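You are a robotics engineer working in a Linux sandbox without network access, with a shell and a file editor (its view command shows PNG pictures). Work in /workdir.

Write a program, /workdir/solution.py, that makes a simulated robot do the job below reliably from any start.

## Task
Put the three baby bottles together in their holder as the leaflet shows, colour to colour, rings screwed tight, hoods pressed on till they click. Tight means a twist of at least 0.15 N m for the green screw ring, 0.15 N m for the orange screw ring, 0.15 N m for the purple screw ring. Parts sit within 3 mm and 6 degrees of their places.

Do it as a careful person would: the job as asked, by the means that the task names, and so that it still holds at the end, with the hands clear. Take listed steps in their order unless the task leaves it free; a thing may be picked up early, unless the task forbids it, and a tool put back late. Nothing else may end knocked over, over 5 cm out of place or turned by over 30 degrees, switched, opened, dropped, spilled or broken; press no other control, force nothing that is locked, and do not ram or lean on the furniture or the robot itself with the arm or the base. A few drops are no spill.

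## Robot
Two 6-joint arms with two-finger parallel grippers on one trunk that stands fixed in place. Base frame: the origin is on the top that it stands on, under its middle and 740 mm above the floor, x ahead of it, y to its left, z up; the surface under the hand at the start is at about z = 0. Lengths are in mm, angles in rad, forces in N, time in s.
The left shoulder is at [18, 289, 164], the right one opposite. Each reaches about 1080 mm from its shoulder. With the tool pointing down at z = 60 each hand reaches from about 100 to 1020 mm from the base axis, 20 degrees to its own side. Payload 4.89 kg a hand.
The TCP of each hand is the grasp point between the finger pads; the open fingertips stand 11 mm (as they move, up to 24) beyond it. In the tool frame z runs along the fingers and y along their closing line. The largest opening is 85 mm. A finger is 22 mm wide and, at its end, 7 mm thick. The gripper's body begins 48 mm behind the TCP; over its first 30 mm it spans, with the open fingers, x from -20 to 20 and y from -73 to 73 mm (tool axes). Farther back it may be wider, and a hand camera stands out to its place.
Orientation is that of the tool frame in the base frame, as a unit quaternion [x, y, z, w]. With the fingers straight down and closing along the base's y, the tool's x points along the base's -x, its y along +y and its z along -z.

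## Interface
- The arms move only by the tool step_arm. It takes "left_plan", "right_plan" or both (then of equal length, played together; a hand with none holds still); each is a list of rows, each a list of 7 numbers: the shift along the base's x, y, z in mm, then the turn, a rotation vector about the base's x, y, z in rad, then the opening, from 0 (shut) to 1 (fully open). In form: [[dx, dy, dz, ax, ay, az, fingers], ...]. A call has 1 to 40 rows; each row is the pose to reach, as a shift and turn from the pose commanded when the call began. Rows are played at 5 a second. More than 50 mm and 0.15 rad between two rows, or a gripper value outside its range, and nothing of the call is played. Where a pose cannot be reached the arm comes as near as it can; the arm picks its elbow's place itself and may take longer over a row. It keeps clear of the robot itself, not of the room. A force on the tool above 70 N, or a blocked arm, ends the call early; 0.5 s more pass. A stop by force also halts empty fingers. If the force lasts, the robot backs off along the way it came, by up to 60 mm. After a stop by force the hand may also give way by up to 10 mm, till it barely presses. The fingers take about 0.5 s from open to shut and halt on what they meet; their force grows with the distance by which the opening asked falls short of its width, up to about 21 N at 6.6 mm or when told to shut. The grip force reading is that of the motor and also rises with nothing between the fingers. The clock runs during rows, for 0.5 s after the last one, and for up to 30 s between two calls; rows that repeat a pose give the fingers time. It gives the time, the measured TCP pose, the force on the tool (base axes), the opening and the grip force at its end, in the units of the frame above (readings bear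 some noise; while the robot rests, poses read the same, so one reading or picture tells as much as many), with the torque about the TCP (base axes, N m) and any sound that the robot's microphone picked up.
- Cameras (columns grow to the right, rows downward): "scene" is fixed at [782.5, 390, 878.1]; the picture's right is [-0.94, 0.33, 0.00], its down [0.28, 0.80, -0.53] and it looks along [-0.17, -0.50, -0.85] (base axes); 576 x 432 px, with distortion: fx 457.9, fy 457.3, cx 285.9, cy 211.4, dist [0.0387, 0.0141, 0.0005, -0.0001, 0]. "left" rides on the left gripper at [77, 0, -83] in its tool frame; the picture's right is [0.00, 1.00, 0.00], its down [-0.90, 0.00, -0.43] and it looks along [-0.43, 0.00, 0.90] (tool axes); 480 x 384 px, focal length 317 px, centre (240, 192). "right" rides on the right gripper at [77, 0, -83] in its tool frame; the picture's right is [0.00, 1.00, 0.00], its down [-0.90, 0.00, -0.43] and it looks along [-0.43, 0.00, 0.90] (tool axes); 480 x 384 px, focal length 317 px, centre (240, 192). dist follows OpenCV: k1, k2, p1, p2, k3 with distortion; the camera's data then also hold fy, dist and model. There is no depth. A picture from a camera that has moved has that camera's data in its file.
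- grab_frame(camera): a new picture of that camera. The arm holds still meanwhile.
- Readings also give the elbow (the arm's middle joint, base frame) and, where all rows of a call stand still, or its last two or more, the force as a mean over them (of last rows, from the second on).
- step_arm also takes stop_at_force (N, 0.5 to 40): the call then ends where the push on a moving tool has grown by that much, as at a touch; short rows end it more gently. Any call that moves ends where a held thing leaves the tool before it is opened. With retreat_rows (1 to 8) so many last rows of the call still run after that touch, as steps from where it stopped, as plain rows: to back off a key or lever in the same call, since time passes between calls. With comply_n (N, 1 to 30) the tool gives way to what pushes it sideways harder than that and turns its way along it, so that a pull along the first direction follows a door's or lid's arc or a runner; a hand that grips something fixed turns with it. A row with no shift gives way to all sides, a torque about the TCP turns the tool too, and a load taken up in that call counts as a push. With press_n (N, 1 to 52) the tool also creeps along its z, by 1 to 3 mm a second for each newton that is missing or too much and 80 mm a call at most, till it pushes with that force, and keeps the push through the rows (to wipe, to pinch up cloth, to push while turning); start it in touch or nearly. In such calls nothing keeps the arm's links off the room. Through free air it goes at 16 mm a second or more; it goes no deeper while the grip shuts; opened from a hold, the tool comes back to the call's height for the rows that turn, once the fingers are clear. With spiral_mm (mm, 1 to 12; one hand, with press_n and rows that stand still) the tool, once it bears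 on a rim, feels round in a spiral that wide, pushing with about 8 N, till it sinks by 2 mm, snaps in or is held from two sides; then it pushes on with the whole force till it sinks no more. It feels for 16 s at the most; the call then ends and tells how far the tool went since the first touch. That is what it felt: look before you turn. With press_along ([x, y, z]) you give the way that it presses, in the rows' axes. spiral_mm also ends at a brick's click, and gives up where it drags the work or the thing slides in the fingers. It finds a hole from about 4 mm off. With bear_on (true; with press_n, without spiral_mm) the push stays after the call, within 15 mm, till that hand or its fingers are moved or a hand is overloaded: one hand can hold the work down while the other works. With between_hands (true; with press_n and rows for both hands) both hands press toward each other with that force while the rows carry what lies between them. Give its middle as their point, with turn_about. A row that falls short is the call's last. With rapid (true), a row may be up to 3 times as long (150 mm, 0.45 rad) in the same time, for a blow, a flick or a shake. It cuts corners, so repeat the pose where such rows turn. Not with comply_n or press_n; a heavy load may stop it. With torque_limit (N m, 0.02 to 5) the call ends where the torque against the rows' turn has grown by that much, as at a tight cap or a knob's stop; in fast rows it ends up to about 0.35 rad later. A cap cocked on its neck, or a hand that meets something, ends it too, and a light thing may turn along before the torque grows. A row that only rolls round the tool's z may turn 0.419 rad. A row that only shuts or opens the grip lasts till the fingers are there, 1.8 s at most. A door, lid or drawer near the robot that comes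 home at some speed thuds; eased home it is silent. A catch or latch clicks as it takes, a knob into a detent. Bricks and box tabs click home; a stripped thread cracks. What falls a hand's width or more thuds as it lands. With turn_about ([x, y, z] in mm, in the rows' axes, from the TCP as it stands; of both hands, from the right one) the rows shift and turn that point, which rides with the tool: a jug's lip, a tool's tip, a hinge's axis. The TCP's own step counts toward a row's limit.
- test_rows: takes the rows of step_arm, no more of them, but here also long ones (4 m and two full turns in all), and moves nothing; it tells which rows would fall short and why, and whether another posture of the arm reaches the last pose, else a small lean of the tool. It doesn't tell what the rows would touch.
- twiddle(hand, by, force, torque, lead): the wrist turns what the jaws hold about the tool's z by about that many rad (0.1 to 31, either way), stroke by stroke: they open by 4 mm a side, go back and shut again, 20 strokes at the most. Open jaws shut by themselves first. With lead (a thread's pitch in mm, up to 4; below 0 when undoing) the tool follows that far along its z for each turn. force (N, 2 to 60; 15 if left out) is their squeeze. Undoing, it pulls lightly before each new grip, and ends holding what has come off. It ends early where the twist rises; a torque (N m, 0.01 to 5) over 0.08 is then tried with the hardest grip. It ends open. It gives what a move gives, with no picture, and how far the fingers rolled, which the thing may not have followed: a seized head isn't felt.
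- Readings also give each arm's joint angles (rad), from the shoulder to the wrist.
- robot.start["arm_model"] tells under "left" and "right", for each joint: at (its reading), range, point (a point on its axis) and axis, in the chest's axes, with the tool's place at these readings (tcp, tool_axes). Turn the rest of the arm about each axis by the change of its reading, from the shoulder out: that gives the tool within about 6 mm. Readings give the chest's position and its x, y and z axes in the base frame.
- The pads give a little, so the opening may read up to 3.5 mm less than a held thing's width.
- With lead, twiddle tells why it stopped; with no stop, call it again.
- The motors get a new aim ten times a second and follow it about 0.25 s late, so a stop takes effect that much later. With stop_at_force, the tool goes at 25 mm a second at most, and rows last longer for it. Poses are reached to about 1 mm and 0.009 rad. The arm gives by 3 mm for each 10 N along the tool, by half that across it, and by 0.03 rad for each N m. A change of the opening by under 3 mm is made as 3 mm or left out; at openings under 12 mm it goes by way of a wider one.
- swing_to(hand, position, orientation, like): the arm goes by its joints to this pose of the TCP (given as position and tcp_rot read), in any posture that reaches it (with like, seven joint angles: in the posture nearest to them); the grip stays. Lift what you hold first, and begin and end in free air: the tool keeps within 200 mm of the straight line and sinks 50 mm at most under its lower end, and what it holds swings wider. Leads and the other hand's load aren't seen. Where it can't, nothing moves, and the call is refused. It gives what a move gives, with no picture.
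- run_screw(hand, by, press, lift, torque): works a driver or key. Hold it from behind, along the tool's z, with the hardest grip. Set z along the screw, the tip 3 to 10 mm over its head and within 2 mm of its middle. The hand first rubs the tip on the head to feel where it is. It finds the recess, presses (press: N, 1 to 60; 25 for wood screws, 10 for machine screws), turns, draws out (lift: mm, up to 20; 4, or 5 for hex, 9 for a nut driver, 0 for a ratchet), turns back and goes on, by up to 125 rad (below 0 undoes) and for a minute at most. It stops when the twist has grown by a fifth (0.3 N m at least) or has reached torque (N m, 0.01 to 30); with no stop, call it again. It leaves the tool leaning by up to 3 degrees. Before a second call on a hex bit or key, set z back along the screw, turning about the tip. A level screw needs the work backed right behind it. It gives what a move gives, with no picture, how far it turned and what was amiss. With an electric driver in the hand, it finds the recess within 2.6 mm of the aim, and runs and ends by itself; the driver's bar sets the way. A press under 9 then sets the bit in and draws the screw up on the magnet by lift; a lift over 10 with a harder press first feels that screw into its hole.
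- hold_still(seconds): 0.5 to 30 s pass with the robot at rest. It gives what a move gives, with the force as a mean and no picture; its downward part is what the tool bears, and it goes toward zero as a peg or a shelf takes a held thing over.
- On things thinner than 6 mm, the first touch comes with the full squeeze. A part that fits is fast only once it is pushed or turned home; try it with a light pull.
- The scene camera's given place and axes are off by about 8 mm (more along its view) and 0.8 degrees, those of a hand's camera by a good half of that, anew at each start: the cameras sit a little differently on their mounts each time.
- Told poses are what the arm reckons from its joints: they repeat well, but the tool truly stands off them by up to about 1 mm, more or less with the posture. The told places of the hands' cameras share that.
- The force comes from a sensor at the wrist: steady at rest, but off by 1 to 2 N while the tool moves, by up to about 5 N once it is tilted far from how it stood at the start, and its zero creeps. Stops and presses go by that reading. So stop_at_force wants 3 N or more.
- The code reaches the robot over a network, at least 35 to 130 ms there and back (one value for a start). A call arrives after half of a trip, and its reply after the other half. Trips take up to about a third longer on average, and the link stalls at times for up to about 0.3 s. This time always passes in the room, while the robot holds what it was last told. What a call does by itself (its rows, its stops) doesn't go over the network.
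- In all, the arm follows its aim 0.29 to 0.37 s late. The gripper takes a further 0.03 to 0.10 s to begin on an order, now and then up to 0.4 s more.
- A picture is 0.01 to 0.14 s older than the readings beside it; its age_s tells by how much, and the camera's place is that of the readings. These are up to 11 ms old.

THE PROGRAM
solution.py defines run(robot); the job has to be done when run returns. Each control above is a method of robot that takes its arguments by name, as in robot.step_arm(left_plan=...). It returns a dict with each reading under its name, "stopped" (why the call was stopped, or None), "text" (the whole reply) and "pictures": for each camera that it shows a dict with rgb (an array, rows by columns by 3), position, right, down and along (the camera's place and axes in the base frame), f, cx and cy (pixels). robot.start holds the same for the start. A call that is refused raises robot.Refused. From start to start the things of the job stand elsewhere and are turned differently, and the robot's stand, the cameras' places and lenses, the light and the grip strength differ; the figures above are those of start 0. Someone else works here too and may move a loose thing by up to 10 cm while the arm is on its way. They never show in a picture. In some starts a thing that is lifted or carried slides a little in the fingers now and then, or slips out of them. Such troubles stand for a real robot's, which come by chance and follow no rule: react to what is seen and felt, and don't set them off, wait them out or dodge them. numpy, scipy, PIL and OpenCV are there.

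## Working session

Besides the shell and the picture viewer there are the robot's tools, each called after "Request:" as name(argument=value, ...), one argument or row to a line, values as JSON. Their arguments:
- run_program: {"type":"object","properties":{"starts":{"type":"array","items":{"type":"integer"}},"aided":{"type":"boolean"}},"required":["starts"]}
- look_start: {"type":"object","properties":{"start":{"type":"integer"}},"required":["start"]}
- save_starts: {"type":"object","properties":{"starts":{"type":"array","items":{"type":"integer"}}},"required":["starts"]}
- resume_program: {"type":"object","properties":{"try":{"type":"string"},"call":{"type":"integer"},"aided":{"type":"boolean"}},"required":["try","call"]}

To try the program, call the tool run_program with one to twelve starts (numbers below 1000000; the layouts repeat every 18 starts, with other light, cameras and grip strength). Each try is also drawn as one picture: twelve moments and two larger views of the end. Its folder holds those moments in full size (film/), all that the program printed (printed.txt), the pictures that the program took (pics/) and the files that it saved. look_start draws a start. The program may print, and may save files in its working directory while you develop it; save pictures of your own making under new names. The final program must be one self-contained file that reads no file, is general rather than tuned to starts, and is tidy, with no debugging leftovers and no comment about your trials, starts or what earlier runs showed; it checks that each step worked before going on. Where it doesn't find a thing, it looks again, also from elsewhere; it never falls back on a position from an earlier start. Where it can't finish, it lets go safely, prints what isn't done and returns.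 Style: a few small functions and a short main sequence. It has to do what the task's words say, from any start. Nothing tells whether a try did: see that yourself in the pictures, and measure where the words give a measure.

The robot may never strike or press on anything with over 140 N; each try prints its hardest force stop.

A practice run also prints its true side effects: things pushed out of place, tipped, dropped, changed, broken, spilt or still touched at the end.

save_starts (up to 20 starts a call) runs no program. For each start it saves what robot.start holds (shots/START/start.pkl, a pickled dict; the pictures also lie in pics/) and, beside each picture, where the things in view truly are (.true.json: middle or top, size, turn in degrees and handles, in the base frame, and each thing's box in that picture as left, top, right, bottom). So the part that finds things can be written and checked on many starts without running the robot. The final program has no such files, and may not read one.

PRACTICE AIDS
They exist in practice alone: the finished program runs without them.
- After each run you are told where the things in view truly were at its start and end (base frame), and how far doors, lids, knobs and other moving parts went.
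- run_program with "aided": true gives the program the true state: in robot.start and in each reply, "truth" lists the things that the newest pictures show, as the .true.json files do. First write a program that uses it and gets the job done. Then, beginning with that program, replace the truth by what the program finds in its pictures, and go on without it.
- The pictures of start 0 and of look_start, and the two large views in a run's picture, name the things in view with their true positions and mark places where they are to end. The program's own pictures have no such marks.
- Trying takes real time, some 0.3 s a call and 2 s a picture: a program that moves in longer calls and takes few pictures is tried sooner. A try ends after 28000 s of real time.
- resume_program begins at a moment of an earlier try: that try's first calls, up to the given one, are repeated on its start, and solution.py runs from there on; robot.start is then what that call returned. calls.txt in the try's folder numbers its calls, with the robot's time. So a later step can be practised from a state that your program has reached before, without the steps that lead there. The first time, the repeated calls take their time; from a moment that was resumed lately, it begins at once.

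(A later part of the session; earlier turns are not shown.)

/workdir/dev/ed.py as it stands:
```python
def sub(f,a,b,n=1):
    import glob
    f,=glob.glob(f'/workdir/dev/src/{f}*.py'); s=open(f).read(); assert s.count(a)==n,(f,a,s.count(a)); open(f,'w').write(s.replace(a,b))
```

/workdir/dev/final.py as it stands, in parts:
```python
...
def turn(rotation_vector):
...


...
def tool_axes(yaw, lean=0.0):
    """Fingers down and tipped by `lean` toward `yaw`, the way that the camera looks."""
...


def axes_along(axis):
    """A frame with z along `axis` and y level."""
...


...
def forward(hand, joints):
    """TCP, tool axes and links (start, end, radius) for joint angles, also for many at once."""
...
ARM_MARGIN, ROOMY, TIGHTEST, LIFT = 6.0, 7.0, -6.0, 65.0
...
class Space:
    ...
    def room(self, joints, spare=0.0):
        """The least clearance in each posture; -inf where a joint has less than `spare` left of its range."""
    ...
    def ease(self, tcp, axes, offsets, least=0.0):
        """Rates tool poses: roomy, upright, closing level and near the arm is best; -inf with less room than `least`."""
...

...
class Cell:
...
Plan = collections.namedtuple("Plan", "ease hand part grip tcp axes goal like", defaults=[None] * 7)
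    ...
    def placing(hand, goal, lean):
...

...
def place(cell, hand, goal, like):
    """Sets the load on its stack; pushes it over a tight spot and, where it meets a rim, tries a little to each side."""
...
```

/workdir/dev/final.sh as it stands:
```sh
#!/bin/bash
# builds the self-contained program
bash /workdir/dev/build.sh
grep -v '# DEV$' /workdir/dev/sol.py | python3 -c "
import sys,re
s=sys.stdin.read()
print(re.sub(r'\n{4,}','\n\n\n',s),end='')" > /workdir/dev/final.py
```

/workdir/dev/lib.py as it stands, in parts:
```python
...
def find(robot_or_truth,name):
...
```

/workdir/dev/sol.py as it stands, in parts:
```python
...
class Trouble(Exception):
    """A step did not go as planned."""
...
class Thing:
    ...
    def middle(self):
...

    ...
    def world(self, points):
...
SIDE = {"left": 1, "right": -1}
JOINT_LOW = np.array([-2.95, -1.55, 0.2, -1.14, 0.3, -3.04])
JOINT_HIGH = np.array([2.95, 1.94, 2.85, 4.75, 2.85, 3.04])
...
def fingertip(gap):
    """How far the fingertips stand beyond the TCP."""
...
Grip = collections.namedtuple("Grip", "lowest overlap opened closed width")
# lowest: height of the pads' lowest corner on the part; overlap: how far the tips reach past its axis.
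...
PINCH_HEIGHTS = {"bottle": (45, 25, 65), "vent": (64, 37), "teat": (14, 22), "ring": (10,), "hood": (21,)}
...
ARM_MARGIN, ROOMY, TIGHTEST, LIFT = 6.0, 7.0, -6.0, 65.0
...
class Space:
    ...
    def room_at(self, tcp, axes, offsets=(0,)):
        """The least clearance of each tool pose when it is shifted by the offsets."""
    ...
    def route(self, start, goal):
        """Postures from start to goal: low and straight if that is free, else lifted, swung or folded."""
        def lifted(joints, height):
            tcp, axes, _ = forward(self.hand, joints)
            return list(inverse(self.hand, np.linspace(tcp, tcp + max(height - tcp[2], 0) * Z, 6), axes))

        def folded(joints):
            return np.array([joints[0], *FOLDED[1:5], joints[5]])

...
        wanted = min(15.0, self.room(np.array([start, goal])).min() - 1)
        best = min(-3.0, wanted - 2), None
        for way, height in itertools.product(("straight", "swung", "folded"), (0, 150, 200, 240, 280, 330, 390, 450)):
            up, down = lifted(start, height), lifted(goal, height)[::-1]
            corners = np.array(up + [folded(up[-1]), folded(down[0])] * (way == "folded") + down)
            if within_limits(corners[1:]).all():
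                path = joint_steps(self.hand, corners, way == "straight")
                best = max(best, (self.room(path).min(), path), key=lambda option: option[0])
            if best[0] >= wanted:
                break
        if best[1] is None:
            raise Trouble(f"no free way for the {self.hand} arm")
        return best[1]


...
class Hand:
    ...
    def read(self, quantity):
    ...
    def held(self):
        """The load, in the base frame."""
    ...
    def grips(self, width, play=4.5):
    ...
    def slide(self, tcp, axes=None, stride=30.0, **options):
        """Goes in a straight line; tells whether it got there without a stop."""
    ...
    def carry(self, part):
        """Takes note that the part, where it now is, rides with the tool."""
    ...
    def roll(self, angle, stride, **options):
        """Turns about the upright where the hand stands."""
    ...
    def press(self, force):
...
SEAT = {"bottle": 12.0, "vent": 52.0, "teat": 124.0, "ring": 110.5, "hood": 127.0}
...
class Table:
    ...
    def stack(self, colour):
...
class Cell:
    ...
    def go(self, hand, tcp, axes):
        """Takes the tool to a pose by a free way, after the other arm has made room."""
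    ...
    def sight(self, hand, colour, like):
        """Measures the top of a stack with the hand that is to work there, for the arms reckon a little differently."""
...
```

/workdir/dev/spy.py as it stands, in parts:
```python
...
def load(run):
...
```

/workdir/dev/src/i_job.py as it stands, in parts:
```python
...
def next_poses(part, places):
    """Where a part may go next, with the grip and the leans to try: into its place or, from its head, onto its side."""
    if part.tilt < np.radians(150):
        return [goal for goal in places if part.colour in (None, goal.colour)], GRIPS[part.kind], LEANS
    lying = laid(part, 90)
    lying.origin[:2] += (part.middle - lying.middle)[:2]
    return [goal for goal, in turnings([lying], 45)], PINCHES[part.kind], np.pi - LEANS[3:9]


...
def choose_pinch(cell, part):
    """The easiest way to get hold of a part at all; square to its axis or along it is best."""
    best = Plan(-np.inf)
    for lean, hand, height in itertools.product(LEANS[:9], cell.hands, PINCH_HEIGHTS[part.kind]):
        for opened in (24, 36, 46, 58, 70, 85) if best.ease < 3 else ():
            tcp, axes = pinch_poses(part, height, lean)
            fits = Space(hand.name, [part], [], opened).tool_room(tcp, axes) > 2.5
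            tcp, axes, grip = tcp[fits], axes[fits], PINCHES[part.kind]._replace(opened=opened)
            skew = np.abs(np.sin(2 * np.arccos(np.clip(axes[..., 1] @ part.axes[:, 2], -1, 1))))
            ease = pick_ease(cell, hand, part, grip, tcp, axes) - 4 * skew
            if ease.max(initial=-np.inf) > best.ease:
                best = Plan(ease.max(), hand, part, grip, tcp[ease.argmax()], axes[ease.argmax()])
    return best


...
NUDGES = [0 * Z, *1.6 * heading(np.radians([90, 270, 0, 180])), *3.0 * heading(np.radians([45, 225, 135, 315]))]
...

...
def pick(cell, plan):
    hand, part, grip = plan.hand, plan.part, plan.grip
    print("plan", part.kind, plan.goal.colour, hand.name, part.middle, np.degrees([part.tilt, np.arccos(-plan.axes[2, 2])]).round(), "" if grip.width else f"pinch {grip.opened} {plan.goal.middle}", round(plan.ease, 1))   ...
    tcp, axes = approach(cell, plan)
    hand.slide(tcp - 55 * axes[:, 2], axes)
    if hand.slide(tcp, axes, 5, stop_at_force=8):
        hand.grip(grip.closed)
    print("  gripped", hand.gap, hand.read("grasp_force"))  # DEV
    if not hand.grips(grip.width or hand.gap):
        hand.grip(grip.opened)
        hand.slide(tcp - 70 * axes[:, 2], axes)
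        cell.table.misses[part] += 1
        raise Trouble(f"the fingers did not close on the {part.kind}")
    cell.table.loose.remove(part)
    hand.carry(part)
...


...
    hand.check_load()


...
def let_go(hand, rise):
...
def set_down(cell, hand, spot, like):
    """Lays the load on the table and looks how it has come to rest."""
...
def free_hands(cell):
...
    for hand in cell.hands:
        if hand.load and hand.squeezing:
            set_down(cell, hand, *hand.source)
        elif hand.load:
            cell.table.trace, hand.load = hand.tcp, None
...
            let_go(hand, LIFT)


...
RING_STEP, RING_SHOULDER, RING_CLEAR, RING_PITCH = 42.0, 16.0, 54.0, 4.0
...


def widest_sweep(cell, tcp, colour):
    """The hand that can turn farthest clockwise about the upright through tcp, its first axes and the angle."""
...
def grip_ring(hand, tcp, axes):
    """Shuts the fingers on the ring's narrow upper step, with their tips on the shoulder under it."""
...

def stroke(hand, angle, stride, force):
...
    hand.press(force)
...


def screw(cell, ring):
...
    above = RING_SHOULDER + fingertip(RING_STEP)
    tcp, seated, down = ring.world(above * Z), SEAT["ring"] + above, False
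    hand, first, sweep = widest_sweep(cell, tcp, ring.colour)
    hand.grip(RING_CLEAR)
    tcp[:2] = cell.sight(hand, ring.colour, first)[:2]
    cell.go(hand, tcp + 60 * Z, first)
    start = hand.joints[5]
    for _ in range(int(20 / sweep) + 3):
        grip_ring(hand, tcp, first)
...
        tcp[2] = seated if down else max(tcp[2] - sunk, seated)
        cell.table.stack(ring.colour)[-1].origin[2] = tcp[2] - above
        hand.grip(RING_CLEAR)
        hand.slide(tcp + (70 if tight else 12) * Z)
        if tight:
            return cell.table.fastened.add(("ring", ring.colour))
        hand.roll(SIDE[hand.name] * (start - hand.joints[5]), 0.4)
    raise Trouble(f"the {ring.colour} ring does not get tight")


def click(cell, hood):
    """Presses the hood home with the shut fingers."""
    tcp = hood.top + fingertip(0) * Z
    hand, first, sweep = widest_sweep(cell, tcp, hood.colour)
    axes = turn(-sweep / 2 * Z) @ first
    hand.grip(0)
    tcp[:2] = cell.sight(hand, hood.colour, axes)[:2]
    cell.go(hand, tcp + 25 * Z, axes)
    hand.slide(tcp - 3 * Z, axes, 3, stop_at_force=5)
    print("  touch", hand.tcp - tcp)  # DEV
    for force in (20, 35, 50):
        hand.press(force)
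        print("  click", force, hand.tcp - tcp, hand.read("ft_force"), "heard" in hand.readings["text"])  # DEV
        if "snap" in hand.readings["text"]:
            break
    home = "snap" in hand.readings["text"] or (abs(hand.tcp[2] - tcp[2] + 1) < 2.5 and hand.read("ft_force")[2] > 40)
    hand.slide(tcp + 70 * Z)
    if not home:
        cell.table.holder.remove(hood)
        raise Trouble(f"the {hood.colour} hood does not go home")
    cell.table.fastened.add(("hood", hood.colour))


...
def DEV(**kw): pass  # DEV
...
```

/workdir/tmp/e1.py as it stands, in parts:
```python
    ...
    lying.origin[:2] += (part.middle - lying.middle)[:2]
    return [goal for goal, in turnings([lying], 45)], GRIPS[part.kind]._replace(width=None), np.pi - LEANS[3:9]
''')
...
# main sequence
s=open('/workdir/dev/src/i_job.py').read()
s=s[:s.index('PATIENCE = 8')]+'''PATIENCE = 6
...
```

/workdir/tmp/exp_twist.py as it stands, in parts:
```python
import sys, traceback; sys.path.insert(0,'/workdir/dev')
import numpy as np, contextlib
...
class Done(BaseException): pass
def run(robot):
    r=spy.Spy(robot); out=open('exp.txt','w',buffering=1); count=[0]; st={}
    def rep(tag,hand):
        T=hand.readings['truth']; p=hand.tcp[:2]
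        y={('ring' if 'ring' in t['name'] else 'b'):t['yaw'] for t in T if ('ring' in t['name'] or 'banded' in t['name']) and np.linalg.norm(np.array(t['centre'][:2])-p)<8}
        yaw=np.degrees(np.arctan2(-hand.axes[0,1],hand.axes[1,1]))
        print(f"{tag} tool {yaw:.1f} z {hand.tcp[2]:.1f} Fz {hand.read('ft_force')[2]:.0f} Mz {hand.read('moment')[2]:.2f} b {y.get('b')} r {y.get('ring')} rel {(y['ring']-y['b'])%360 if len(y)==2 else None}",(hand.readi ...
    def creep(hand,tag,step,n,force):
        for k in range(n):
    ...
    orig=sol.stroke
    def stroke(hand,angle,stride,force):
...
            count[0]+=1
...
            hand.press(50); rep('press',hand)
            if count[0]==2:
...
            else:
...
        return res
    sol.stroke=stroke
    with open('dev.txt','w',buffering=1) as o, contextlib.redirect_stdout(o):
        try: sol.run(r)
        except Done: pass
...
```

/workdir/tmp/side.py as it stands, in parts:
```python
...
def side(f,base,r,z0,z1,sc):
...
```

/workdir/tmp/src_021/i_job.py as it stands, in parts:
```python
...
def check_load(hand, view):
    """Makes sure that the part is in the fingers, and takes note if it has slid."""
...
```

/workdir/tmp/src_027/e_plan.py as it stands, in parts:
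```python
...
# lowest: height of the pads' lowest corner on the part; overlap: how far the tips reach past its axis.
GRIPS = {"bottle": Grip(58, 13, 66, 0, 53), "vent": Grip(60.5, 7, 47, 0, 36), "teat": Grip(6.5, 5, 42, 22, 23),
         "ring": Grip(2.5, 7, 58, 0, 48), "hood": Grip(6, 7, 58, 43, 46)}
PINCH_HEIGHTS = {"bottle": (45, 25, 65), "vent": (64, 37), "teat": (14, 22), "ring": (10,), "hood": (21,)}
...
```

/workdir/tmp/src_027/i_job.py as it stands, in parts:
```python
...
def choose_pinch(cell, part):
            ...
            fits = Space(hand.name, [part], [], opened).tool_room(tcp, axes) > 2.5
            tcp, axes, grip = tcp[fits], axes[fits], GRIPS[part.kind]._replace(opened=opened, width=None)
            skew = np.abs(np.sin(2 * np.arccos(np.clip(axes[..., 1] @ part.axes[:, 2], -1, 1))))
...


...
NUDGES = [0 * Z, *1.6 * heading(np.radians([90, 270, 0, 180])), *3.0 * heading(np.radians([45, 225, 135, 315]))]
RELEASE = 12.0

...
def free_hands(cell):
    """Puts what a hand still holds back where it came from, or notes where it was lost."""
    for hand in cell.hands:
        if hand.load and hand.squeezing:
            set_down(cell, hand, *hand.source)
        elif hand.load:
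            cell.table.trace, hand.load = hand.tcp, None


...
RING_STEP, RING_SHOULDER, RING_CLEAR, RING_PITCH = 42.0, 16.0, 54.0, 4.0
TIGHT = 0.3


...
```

```bash
cd /workdir; cat > tmp/e2.py <<'EOF'
import sys; sys.path.insert(0,'/workdir/dev')
from ed import sub
sub('e','''GRIPS = {"bottle": Grip(58, 13, 66, 0, 53), "vent": Grip(60.5, 7, 47, 0, 36), "teat": Grip(6.5, 5, 42, 22, 23),
         "ring": Grip(2.5, 7, 58, 0, 48), "hood": Grip(6, 7, 58, 43, 46)}''','''GRIPS = {"bottle": Grip(58, 13, 66, 46, 53), "vent": Grip(60.5, 7, 47, 29, 36), "teat": Grip(6.5, 5, 42, 22, 23),
         "ring": Grip(2.5, 7, 58, 41, 48), "hood": Grip(6, 7, 58, 43, 46)}
# For holds whose width is not known beforehand; the parts that give are still spared the full squeeze.
PINCHES = {kind: grip._replace(closed=grip.closed if kind in ("teat", "hood") else 0, width=None)
           for kind, grip in GRIPS.items()}''')
sub('i','GRIPS[part.kind]._replace(width=None), np.pi','PINCHES[part.kind], np.pi')
sub('i','GRIPS[part.kind]._replace(opened=opened, width=None)','PINCHES[part.kind]._replace(opened=opened)')
sub('e','''        wanted = min(15.0,''','''        start = np.clip(start, JOINT_LOW + 0.01, JOINT_HIGH - 0.01)
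        wanted = min(15.0,''')
sub('i','''    hand.carry(part)
    hand.slide(hand.tcp + LIFT * Z, stride=15)
    hand.check_load()
''','''    hand.carry(part)
    lift(cell, hand)


def lift(cell, hand):
    """Raises the load and, where there is room, draws it in from the table's far edge."""
    inward, space = np.clip(hand.held.middle[0] - WELL_INSIDE, 0, LIFT) * -X, cell.space(hand)
    ways = [LIFT * Z + share * inward for share in (1, 0.6, 0.3)]
    free = (way for way in ways if space.room_at(hand.tcp, hand.axes[None], np.linspace(0.15 * way, way, 8)) > 4)
    hand.slide(hand.tcp + next(free, LIFT * Z), stride=15)
    hand.check_load()
''')
sub('i','RELEASE = 12.0','RELEASE, WELL_INSIDE = 12.0, 600.0')
sub('i','''    """Puts what a hand still holds back where it came from, or notes where it was lost."""
    for hand in cell.hands:
        if hand.load and hand.squeezing:
            set_down(cell, hand, *hand.source)
        elif hand.load:
            cell.table.trace, hand.load = hand.tcp, None
''','''    """Puts a load back where it came from, or notes where it was lost; lets go of anything else."""
    for hand in cell.hands:
        if hand.load and hand.squeezing:
            set_down(cell, hand, *hand.source)
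        elif hand.load:
            cell.table.trace, hand.load = hand.tcp, None
        elif hand.squeezing:
            let_go(hand, LIFT)
''')
sub('i','TIGHT = 0.3\n','TIGHT, TWIST_LIMIT = 0.22, 0.6\n')
s=open('/workdir/dev/src/i_job.py').read()
a=s.index('def stroke('); b=s.index('def click(')
s=s[:a]+'''def stroke(hand, angle, stride, force):
    """Turns the ring clockwise under a push; gives its sinking and the lesser of the twists halfway and at the end."""
    hand.press(force)
    height, twists = hand.tcp[2], []
    while len(twists) < 2 and hand.roll(-angle / 2, stride, press_n=force, torque_limit=TWIST_LIMIT):
        twists.append(hand.read("moment")[2])
    print("  stroke", force, height, hand.tcp, *twists, hand.read("ft_force"))  # DEV
    if "torque" in (hand.readings["stopped"] or ""):
        return height - hand.tcp[2], TWIST_LIMIT
    return height - hand.tcp[2], min(twists) if len(twists) == 2 else 0.0


def screw(cell, ring):
    """Runs the ring down stroke by stroke, then tightens it under a push that makes the bottle bind in its socket."""
    above = RING_SHOULDER + fingertip(RING_STEP)
    tcp, seated, down = ring.world(above * Z), SEAT["ring"] + above, False
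    hand, first, sweep = widest_sweep(cell, tcp, ring.colour)
    hand.grip(RING_CLEAR)
    tcp[:2] = cell.sight(hand, ring.colour, first)[:2]
    cell.go(hand, tcp + 60 * Z, first)
    start = hand.joints[5]
    for _ in range(int(20 / sweep) + 3):
        grip_ring(hand, tcp, first)
        angle, stride, force = (0.9, 0.04, 50) if down else (sweep, 0.2, 15)
        sunk, twist = stroke(hand, angle, stride, force)
        tight = down and twist > TIGHT and hand.grips(RING_STEP, 3)
        down = hand.tcp[2] < seated + 2.5 and (twist > TIGHT or sunk < 0.8 * RING_PITCH * angle / (2 * np.pi))
        tcp[2] = seated if down else max(tcp[2] - sunk, seated)
        cell.table.stack(ring.colour)[-1].origin[2] = tcp[2] - above
        hand.grip(RING_CLEAR)
        hand.slide(tcp + (70 if tight else 12) * Z)
        if tight:
            return cell.table.fastened.add(("ring", ring.colour))
        hand.roll(SIDE[hand.name] * (start - hand.joints[5]), 0.4)
    raise Trouble(f"the {ring.colour} ring does not get tight")


'''+s[b:]
open('/workdir/dev/src/i_job.py','w').write(s)
EOF
python3 tmp/e2.py && bash dev/final.sh && python3 - <<'EOF'
s=open('/workdir/solution.py').read()
a=s.index("        res=orig"); b=s.index("    sol.stroke=stroke")
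s=s[:a]+'''        rep('before',hand); res=orig(hand,angle,stride,force); rep(f'stroke{force} {res[1]}',hand)
        if force==50 and res[1]>.22:
            count[0]+=1
            tcp=hand.tcp.copy(); hand.grip(54); hand.slide(tcp+12*Z); hand.roll(-.7,0.4); sol.grip_ring(hand,tcp+.5*Z,hand.axes)
            hand.press(50); rep('press',hand)
            if count[0]==2:
                for k in range(6): hand.roll(-0.6,0.04,press_n=50); rep('long',hand)
            else:
                creep(hand,'undo',0.06,14,50)
                if count[0]==3: hand.grip(54); hand.slide(tcp+70*Z); raise Done
        return res
'''+s[b:]
open('/workdir/solution.py','w').write(s)
open('/workdir/tmp/exp_twist.py','w').write(s)
EOF
```

```text
(no output)
```

Request:
run_program(
  starts=[43],
  aided=true,
)

```text
start 43: the program ran to its end; ended at 925 s after 477 calls; force stops 0; side effects: none; picture: runs/031_start43/film.png
truly, at the start (base frame, mm): bottle holder middle [542.0, -114.0, 19.0], turned 86.0 degrees; green banded bottle middle [673.0, 44.0, 55.0], turned 128.0 degrees; vent tube middle [668.0, 191.0, 11.0], turned 45.0 degrees; rubber teat middle [651.0, -376.0, 22.0], turned -172.0 degrees; orange banded bottle middle [565.0, -290.0, 55.0], turned 176.0 degrees; vent tube middle [615.0, 140.0, 11.0], turned 139.0 degrees; rubber teat middle [563.0, -370.0, 22.0], turned 164.0 degrees; purple banded bottle middle [678.0, -260.0, 55.0], turned -177.0 degrees; vent tube middle [595.0, 243.0, 11.0], turned 154.0 degrees; rubber teat middle [413.0, 168.0, 22.0], turned -173.0 degrees; green screw ring middle [544.0, 98.0, 11.0], turned 168.0 degrees; green bottle hood middle [503.0, 255.0, 23.0], turned 93.0 degrees; orange screw ring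 middle [540.0, 170.0, 11.0], turned -180.0 degrees; orange bottle hood middle [475.0, 170.0, 23.0], turned 90.0 degrees; purple screw ring middle [475.0, 110.0, 11.0], turned 90.0 degrees; purple bottle hood middle [435.0, 230.0, 23.0], turned -90.0 degrees
truly, at the end (base frame, mm): bottle holder middle [544.0, -115.0, 19.0], turned 86.0 degrees; green banded bottle middle [535.0, -198.0, 67.0], turned -121.0 degrees; rubber teat middle [541.0, -115.0, 146.0], turned 151.0 degrees; orange banded bottle middle [541.0, -116.0, 67.0], turned 131.0 degrees; rubber teat middle [535.0, -198.0, 146.0], turned -73.0 degrees; purple banded bottle middle [547.0, -32.0, 67.0], turned 153.0 degrees; rubber teat middle [547.0, -32.0, 146.0], turned 72.0 degrees; green screw ring middle [535.0, -198.0, 122.0], turned 19.0 degrees; green bottle hood middle [503.0, 255.0, 23.0], turned 93.0 degrees; orange screw ring middle [541.0, -116.0, 122.0], turned -103.0 degrees; orange bottle hood middle [475.0, 170.0, 23.0], turned 90.0 degrees; purple screw ring middle [547.0, -32.0, 122.0], turned -170.0 degrees; purple bottle hood middle [435.0, 230.0, 23.0], turned -90.0 degrees; bottle set leaflet middle [221.0, 2.0, 133.0], turned 86.0 degrees
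```

```bash
cd /workdir; r=$(ls -d runs/031_*); cat $r/exp.txt | sed 's/stopped in row/STOP/; s/(.* hand): the torque.*/torque/'; grep -v "holder \[\|ring grip\|^mount\|found" $r/dev.txt | cut -c1-130 | head -90
```

```text
before tool 135.2 z 155.8 Fz 3 Mz 0.02 b -142.0 r 107.0 rel 249.0  
stroke15 0.04 tool 162.8 z 151.9 Fz 13 Mz 0.05 b -143.0 r 134.0 rel 277.0  
before tool 135.0 z 152.3 Fz 0 Mz 0.01 b -143.0 r 134.0 rel 277.0  
stroke15 0.05 tool 163.2 z 148.7 Fz 15 Mz 0.14 b 144.0 r 163.0 rel 19.0  
before tool 135.2 z 149.8 Fz 2 Mz 0.02 b 144.0 r 163.0 rel 19.0  
stroke15 0.1 tool 163.0 z 148.5 Fz 15 Mz 0.10 b 172.0 r -169.0 rel 19.0  
before tool 134.8 z 149.3 Fz 3 Mz 0.01 b 173.0 r -169.0 rel 18.0  
stroke50 0.42 tool 84.1 z 148.3 Fz 51 Mz 0.42 b 129.0 r 142.0 rel 13.0  
press tool 43.2 z 148.2 Fz 49 Mz 0.08 b 130.0 r 142.0 rel 12.0  
undo tool 45.8 z 148.2 Fz 53 Mz -0.36 b 132.0 r 144.0 rel 12.0  
undo tool 49.0 z 148.4 Fz 48 Mz -0.43 b 135.0 r 147.0 rel 12.0  
undo tool 52.6 z 148.4 Fz 52 Mz -0.44 b 138.0 r 151.0 rel 13.0  
undo tool 55.9 z 148.4 Fz 51 Mz -0.42 b 140.0 r 154.0 rel 14.0  
undo tool 59.3 z 148.4 Fz 50 Mz -0.39 b 143.0 r 158.0 rel 15.0  
undo tool 62.9 z 148.4 Fz 49 Mz -0.38 b 146.0 r 161.0 rel 15.0  
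undo tool 66.6 z 148.4 Fz 48 Mz -0.33 b 148.0 r 165.0 rel 17.0  
undo tool 70.1 z 148.4 Fz 50 Mz -0.27 b 150.0 r 168.0 rel 18.0  
undo tool 73.7 z 148.4 Fz 50 Mz -0.14 b 151.0 r 172.0 rel 21.0  
undo tool 77.1 z 148.4 Fz 49 Mz -0.10 b 152.0 r 175.0 rel 23.0  
undo tool 80.7 z 148.4 Fz 49 Mz -0.09 b 152.0 r 179.0 rel 27.0  
undo tool 83.9 z 148.5 Fz 52 Mz -0.09 b 152.0 r -178.0 rel 30.0  
undo tool 87.4 z 148.6 Fz 50 Mz -0.11 b 152.0 r -174.0 rel 34.0  
undo tool 91.1 z 148.6 Fz 49 Mz -0.09 b 153.0 r -170.0 rel 37.0  
before tool 176.3 z 155.9 Fz 4 Mz 0.03 b 123.0 r 142.0 rel 19.0  
stroke15 0.06 tool -156.0 z 151.9 Fz 15 Mz 0.06 b 121.0 r 170.0 rel 49.0  
before tool 176.0 z 152.2 Fz 3 Mz 0.02 b 121.0 r 169.0 rel 48.0  
stroke15 0.06 tool -156.0 z 149.1 Fz 14 Mz 0.15 b 46.0 r -163.0 rel 151.0  
before tool 176.2 z 149.7 Fz 2 Mz 0.03 b 46.0 r -163.0 rel 151.0  
stroke15 0.16 tool -155.8 z 149.1 Fz 15 Mz 0.18 b 75.0 r -135.0 rel 150.0  
before tool 176.0 z 149.8 Fz 2 Mz 0.03 b 75.0 r -135.0 rel 150.0  
stroke50 0.6 tool 158.3 z 149.1 Fz 4 Mz 0.00 b 62.0 r -153.0 rel 145.0 STOP 11 torque
press tool 118.3 z 148.9 Fz 51 Mz 0.06 b 62.0 r -153.0 rel 145.0  
long tool 85.1 z 149.0 Fz 50 Mz 0.73 b 40.0 r -177.0 rel 143.0  
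long tool 50.6 z 149.5 Fz 49 Mz 0.53 b 7.0 r 149.0 rel 142.0  
long tool 15.9 z 149.1 Fz 50 Mz 0.31 b -21.0 r 120.0 rel 141.0  
long tool -18.4 z 148.9 Fz 55 Mz 0.59 b -55.0 r 86.0 rel 141.0  
long tool -52.9 z 148.8 Fz 50 Mz 0.47 b -87.0 r 54.0 rel 141.0  
long tool -87.2 z 148.8 Fz 50 Mz 0.50 b -121.0 r 19.0 rel 140.0  
before tool 128.9 z 155.4 Fz 3 Mz 0.03 b -159.0 r 159.0 rel 318.0  
stroke15 0.03 tool 156.7 z 151.3 Fz 14 Mz 0.05 b -160.0 r -174.0 rel 346.0  
before tool 128.6 z 151.4 Fz 3 Mz 0.02 b -160.0 r -174.0 rel 346.0  
stroke15 0.02 tool 156.9 z 148.6 Fz 15 Mz 0.17 b 126.0 r -145.0 rel 89.0  
before tool 128.6 z 149.2 Fz 3 Mz -0.02 b 126.0 r -145.0 rel 89.0  
stroke50 0.6 tool 122.8 z 148.6 Fz 2 Mz 0.00 b 124.0 r -151.0 rel 85.0 STOP 4 torque
press tool 83.1 z 148.5 Fz 48 Mz 0.05 b 124.0 r -151.0 rel 85.0  
undo tool 85.7 z 148.4 Fz 50 Mz -0.23 b 127.0 r -148.0 rel 85.0  
undo tool 89.0 z 148.4 Fz 51 Mz -0.35 b 129.0 r -145.0 rel 86.0  
undo tool 92.5 z 148.4 Fz 49 Mz -0.23 b 131.0 r -141.0 rel 88.0  
undo tool 96.3 z 148.5 Fz 51 Mz -0.13 b 131.0 r -138.0 rel 91.0  
undo tool 100.0 z 148.4 Fz 51 Mz -0.10 b 131.0 r -134.0 rel 95.0  
undo tool 103.5 z 148.5 Fz 50 Mz -0.09 b 131.0 r -130.0 rel 99.0  
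undo tool 106.8 z 148.5 Fz 50 Mz -0.10 b 131.0 r -127.0 rel 102.0  
undo tool 110.0 z 148.6 Fz 50 Mz -0.08 b 131.0 r -124.0 rel 105.0  
undo tool 113.4 z 148.6 Fz 50 Mz -0.10 b 131.0 r -121.0 rel 108.0  
undo tool 117.1 z 148.6 Fz 50 Mz -0.13 b 131.0 r -117.0 rel 112.0  
undo tool 120.3 z 148.7 Fz 50 Mz -0.09 b 131.0 r -114.0 rel 115.0  
undo tool 123.8 z 148.7 Fz 50 Mz -0.10 b 131.0 r -110.0 rel 119.0  
undo tool 127.7 z 148.8 Fz 50 Mz -0.08 b 131.0 r -106.0 rel 123.0  
undo tool 130.8 z 148.8 Fz 50 Mz -0.11 b 131.0 r -103.0 rel 126.0  
plan bottle orange right [ 565.6 -290.6   55. ] [0. 0.]  11.2
  gripped 53.9 19.5
  load 53.9 21.0
  load 53.9 20.3
  lowered [0.4 0.2 0.1] [ 0.1 -0.6  2.4] 53.9
  verify bottle [ 0.6 -0.8  2. ] 0.2 0.7 0.96
plan bottle purple right [ 679.1 -259.5   55. ] [0. 0.]  10.8
  gripped 53.5 20.5
  load 53.5 20.4
  load 53.5 20.2
  lowered [-0.6  0.   0.1] [1.5 2.2 2.4] 53.5
  verify bottle [-0.2 -1.1  1.9] 0.1 0.75 0.76
plan bottle green right [673.3  44.6  55. ] [ 0. 15.]  10.5
  gripped 52.8 20.4
  load 52.8 20.3
  load 52.8 19.8
  [113] next_step/advance/fit/place/lower/slide/step: stopped in row 7 (right hand): the force on the tool changed by as much as w
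  lowered [-0.2 -0.   0.1] [ 0.8 -0.6  0.5] 52.8
  verify bottle [-0.2 -0.9  1.9] 0.1 0.76 0.97
plan vent purple left [615.3 140.5  11.8] [79. 34.]  8.7
  gripped 36.0 20.6
  load 36.0 20.7
  load 36.0 20.9
  lowered [-0.2 -0.1 -1.4] [ 0.9 -0.4  1.2] 36.0
  verify vent [ 1.  -1.9  1.4] 3.7 0.88 0.98
plan vent orange left [667.7 191.6  11.8] [79. 34.]  8.5
  gripped 36.0 20.1
  load 36.0 20.7
  load 36.0 21.0
  lowered [ 0.9 -0.3 -0.6] [ 1.2 -1.1  0.9] 36.0
  verify vent [2.4 0.  1.1] 3.6 0.89 0.99
plan vent green right [594.4 244.7  11.8] [79.  4.]  7.1
  gripped 36.0 20.7
  load 36.0 20.5
  load 36.0 20.6
  lowered [ 0.4 -0.  -0.8] [ 1.7 -2.2  0.8] 36.0
  verify vent [ 1.9 -1.9  2. ] 3.5 0.88 0.98
plan teat green right [ 563.7 -371.1   22. ] [0. 0.]  11.4
  gripped 23.4 4.1
  load 23.4 3.2
  load 23.4 3.7
  lowered [ 0.2 -0.2 -0.3] [-0.3  0.   2.9] 23.4
  verify teat [ 0.  -0.8  0.9] 1.5 0.76 0.92
plan teat purple left [413.  168.1  22. ] [0. 0.]  11.1
  gripped 23.4 3.8
  load 23.4 2.6
  load 23.4 2.8
  lowered [ 0.  -0.  -0.6] [0.7 0.7 2.5] 23.4
  verify teat [-0.3  0.3  0.3] 3.1 0.7 0.82
plan teat orange right [ 651.9 -375.9   22. ] [0. 0.]  11.0
  gripped 23.4 3.7
  load 23.4 2.7
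  load 23.4 2.0
  lowered [ 0.2 -0.3 -0.1] [-0.3 -0.1  1.6] 23.4
  verify teat [-0.2 -1.9  1.1] 2.5 0.73 0.96
plan ring purple left [475.4 111.1  11. ] [0. 0.]  11.0
  gripped 47.9 20.7
  load 47.9 19.9
  load 47.9 20.0
  [274] next_step/advance/fit/place/lower/slide/step: stopped in row 7 (left hand): the force on the tool changed by as much as wa
  lowered [-0.2 -0.   3.3] [0.5 0.2 0.3] 47.9
  pushed [ 0.7 -0.9 -0.8] [-0.7  0.2 11.4] 47.6
  verify ring [ 1.5 -0.6  1.2] 0.9 0.89 0.96
  stroke 15 155.6 [545.8 -29.5 151.9] 0.04 0.05 [-2.2 -2.1 12.6]
  stroke 15 151.9 [544.6 -29.6 148.7] 0.05 0.14 [-2.8 -1.  15.3]
  stroke 15 149.1 [544.5 -29.1 148.5] 0.13 0.1 [-2.2 -0.8 14.7]
  stroke 50 148.4 [546.2 -30.3 148.3] 0.44 0.42 [-5.   1.8 50.9]
plan ring green right [544.7  98.8  11. ] [0. 0.]  10.9
  gripped 47.2 20.0
  load 47.2 20.2
  load 47.2 20.7
  [354] next_step/advance/fit/place/lower/slide/step: stopped in row 7 (right hand): the force on the tool changed by as much as w
  lowered [-0.4  0.2  5.6] [-0.4  0.   0.6] 47.2
  pushed [0.  0.7 0.4] [-2.6  3.1 11.5] 47.2
  verify ring [-0.6  1.4  0.9] 0.7 0.89 0.98
  stroke 15 155.9 [ 534.  -198.1  151.9] 0.06 0.06 [-1.4  1.  14.6]
  stroke 15 152.1 [ 534.  -197.9  149.1] 0.06 0.15 [-2.4  1.2 14.1]
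  stroke 15 149.3 [ 533.5 -198.2  149.1] 0.16 0.18 [-2.3  2.5 14.9]
  [393] next_step/screw/stroke/roll/step: stopped in row 11 (right hand): the torque grew by the amount asked []
  stroke 50 149.1 [ 534.5 -197.3  149.1] [-1.2 -0.5  4.1]
plan ring orange left [540.4 170.6  11. ] [0. 0.]  10.8
  gripped 47.6 20.3
  load 47.6 20.1
  load 47.6 20.4
  lowered [0.7 0.  0. ] [-0.9  1.6  3. ] 47.6
  verify ring [0.  0.7 0.3] 1.0 0.91 0.92
  stroke 15 155.1 [ 540.5 -114.8  151.3] 0.03 0.05 [-2.1  0.5 14.4]
  stroke 15 151.3 [ 540.  -114.3  148.6] 0.02 0.17 [-2.   2.9 15.3]
  [455] next_step/screw/stroke/roll/step: stopped in row 4 (left hand): the torque grew by the amount asked []
  stroke 50 148.5 [ 541.1 -114.8  148.6] [0.1 0.5 2. ]
```

```bash
cd /workdir; python3 - <<'EOF'
import sys,glob,os,pickle,json; sys.path.insert(0,'/workdir/dev')
import spy, numpy as np
for run in sorted(os.path.basename(r) for r in glob.glob('runs/0[23]*_*') if os.path.exists(r+'/log.pkl')):
    log=spy.load(run)
    if not log[0][2].get('truth'): continue
    n=int(run.split('start')[1])%18
    T0=[]
    for f in glob.glob(f'shots/{n}/pics/*.true.json'): T0+=json.load(open(f))['things']
    seen={}; out=[]
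    first_pick=next((i for i,l in enumerate(log) if 'pick/grip' in l[3]),len(log))
    for i,l in enumerate(log):
        for t in l[2].get('truth') or []:
            c=np.array(t['centre']); L=seen.setdefault(t['name'],[])
            if c[2]<60 and all(np.linalg.norm(c-p)>15 for p in L):
                many=3 if t['name'] in('vent tube','rubber teat') else 1
                if len(L)>=many and not any((x[2].get('stopped') or '').find('left the tool')>=0 or x[2].get('stopped')=='FORCED DROP' or 'pick' in x[3] and x[3].endswith('pick/slide/step') for x in log[max(0,i-25):i+1]): out.append((i,l[2].get('time_s'),t['name'],t['centre'],[p.tolist() for p in L][-3:],l[3][-40:]))
                L.append(c)
    print(run,first_pick,out[:3])
EOF
grep -c gone runs/02[128]_*/dev.txt
```

```text
020_start1 64 []
020_start18 64 []
020_start21 64 []
020_start27 66 []
021_start0 64 []
021_start2 84 []
021_start3 64 [(421, 815.8, 'green bottle hood', [544.0, 199.0, 23.0], [[495.0, 230.0, 23.0]], 'run/next_step/fit/pick/go/follow/step')]
021_start4 472 []
021_start5 64 []
021_start6 64 []
021_start7 64 []
021_start8 64 []
022_start10 57 []
022_start11 57 []
022_start9 59 []
023_start12 66 []
023_start13 63 []
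026_start14 62 []
026_start15 63 []
026_start16 66 []
026_start17 64 []
029_start39 63 []
030_start39 63 []
031_start43 63 []
runs/021_start0/dev.txt:0
runs/021_start2/dev.txt:1
runs/021_start3/dev.txt:1
runs/021_start4/dev.txt:5
runs/021_start5/dev.txt:0
runs/021_start6/dev.txt:1
runs/021_start7/dev.txt:0
runs/021_start8/dev.txt:0
runs/022_start10/dev.txt:0
runs/022_start11/dev.txt:4
runs/022_start9/dev.txt:1
runs/028_start38/dev.txt:0
runs/028_start39/dev.txt:0
runs/028_start40/dev.txt:0
runs/028_start41/dev.txt:0
runs/028_start42/dev.txt:0
runs/028_start43/dev.txt:3
```

```bash
cd /workdir; awk 'length>120{print FILENAME":"FNR": "length}' dev/final.py; python3 -m pyflakes dev/final.py 2>&1 | head; python3 - <<'EOF'
import ast,re
s=open('/workdir/dev/final.py').read(); t=ast.parse(s)
fs=[(n.end_lineno-n.lineno+1,n.name) for n in ast.walk(t) if isinstance(n,ast.FunctionDef)]
print(len(fs),sorted(fs)[::-1][:14])
for _,n in fs:
    if len(re.findall(r'\b'+n+r'\b',s))<2: print('unused',n)
for n in set(re.findall(r'\b[A-Z][A-Z_]{2,}\b',s)):
    if len(re.findall(r'\b'+n+r'\b',s))<2: print('once',n)
EOF
awk 'length>120' dev/final.py
```

```text
dev/final.py:357: 124
dev/final.py:590: 121
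dev/final.py:695: 121
dev/final.py:773: 121
dev/final.py:823: 125
dev/final.py:989: 124
dev/final.py:1018: 121
dev/final.py:1118: 127
dev/final.py:1226: 121
python3.13: No module named pyflakes
147 [(28, 'refine'), (24, 'contour'), (23, 'screw'), (23, 'route'), (22, 'room'), (21, 'choose'), (19, 'forward'), (19, 'click'), (18, 'review'), (18, 'place'), (17, 'verify'), (17, 'inverse'), (17, 'approach'), (16, 'survey')]
unused axes_along
once MORPH_CLOSE
once MORPH_OPEN
once INTER_LINEAR
    """A picture of a hand's camera, less the robot. `mount` corrects the told place and is shared by the camera's views."""
    """The colour toward which the band differs from the wall under it; a known one stays unless the views gainsay it."""
        """Rates tool poses: roomy, upright, closing level and near the arm is best; -inf with less room than `least`."""
        rows = [[*map(float, shift), *map(float, rotation), self.opening / 85] for shift, rotation in zip(shifts, turns)]
        links = [link for name in SIDE for link in forward(name, np.delete(self.readings[f"{name}_joint angles"], 2))[2][:4]]
        options = sorted(itertools.product(range(len(axes)), (0, 40, 90, 150, 220)), key=lambda o: costs[o[0]] + o[1] / 250)
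        """Looks round from high up, each time from elsewhere, corrects the cameras on the holder and finds the parts."""
                    best = Plan(ease.max() + place_ease, hand, part, grip, tcp[ease.argmax()], axes[ease.argmax()], goal, like)
    """Sets the load on its stack; pushes it over a tight spot and, where it meets a rim, tries a little to each side."""
```

```bash
cd /workdir; cat > tmp/e3.py <<'EOF'
import sys; sys.path.insert(0,'/workdir/dev')
from ed import sub
sub('a','''def axes_along(axis):
    """A frame with z along `axis` and y level."""
    return turn(np.arctan2(axis[1], axis[0]) * Z) @ turn(np.arccos(np.clip(axis[2], -1, 1)) * Y)


''','''def yaw_of(axes):
    """The way that the camera of a tool with these axes looks."""
    return np.arctan2(-axes[0, 1], axes[1, 1])


''')
sub('h','yaw = np.arctan2(-hand.axes[0, 1], hand.axes[1, 1])','yaw = yaw_of(hand.axes)')
sub('i','tool_axes(np.arctan2(-plan.like[0, 1], plan.like[1, 1]))','tool_axes(yaw_of(plan.like))')
sub('c','''"""A picture of a hand's camera, less the robot. `mount` corrects the told place and is shared by the camera's views."""''',
'''"""A picture of a hand's camera, less the robot. `mount`, shared by that camera's views, corrects its place."""''')
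sub('d','''"""The colour toward which the band differs from the wall under it; a known one stays unless the views gainsay it."""''',
'''"""The colour toward which the band differs from the wall under it; in doubt, a known colour stays."""''')
sub('e','''"""Rates tool poses: roomy, upright, closing level and near the arm is best; -inf with less room than `least`."""''',
'''"""Rates tool poses: roomy, upright, closing level and near the arm is best; -inf below `least` room."""''')
sub('f','''        rows = [[*map(float, shift), *map(float, rotation), self.opening / 85] for shift, rotation in zip(shifts, turns)]
''','''        rows = np.column_stack([shifts, turns, np.full(len(shifts), self.opening / 85)]).tolist()
''')
sub('f','''        links = [link for name in SIDE for link in forward(name, np.delete(self.readings[f"{name}_joint angles"], 2))[2][:4]]
''','''        postures = {name: np.delete(self.readings[f"{name}_joint angles"], 2) for name in SIDE}
        links = [link for name, joints in postures.items() for link in forward(name, joints)[2][:4]]
''')
sub('h','''        options = sorted(itertools.product(range(len(axes)), (0, 40, 90, 150, 220)), key=lambda o: costs[o[0]] + o[1] / 250)
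''','''        options = sorted(itertools.product(range(len(axes)), (0, 40, 90, 150, 220)),
                         key=lambda option: costs[option[0]] + option[1] / 250)
''')
sub('h','''"""Looks round from high up, each time from elsewhere, corrects the cameras on the holder and finds the parts."""''',
'''"""Looks round from high up, each time from elsewhere; corrects the cameras on the holder; finds the parts."""''')
sub('i','''            for goal in goals if ease.max() + ROOMY - 1 > best.ease else ():
                place_ease, like = placing(hand, goal, lean)
                if ease.max() + place_ease > best.ease:
                    best = Plan(ease.max() + place_ease, hand, part, grip, tcp[ease.argmax()], axes[ease.argmax()], goal, like)
''','''            spin = ease.argmax()
            for goal in goals if ease[spin] + ROOMY - 1 > best.ease else ():
                place_ease, like = placing(hand, goal, lean)
                if ease[spin] + place_ease > best.ease:
                    best = Plan(ease[spin] + place_ease, hand, part, grip, tcp[spin], axes[spin], goal, like)
''')
sub('i','''"""Sets the load on its stack; pushes it over a tight spot and, where it meets a rim, tries a little to each side."""''',
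'''"""Sets the load on its stack; pushes it over a tight spot and, on a rim, tries a little to each side."""''')
EOF
python3 tmp/e3.py && bash dev/final.sh && awk 'length>120' dev/final.py; python3 -c "
import sys; sys.path.insert(0,'dev'); import sol, final"; cp dev/wrap.py solution.py; cat dev/drops.txt
```

```text
{}
```

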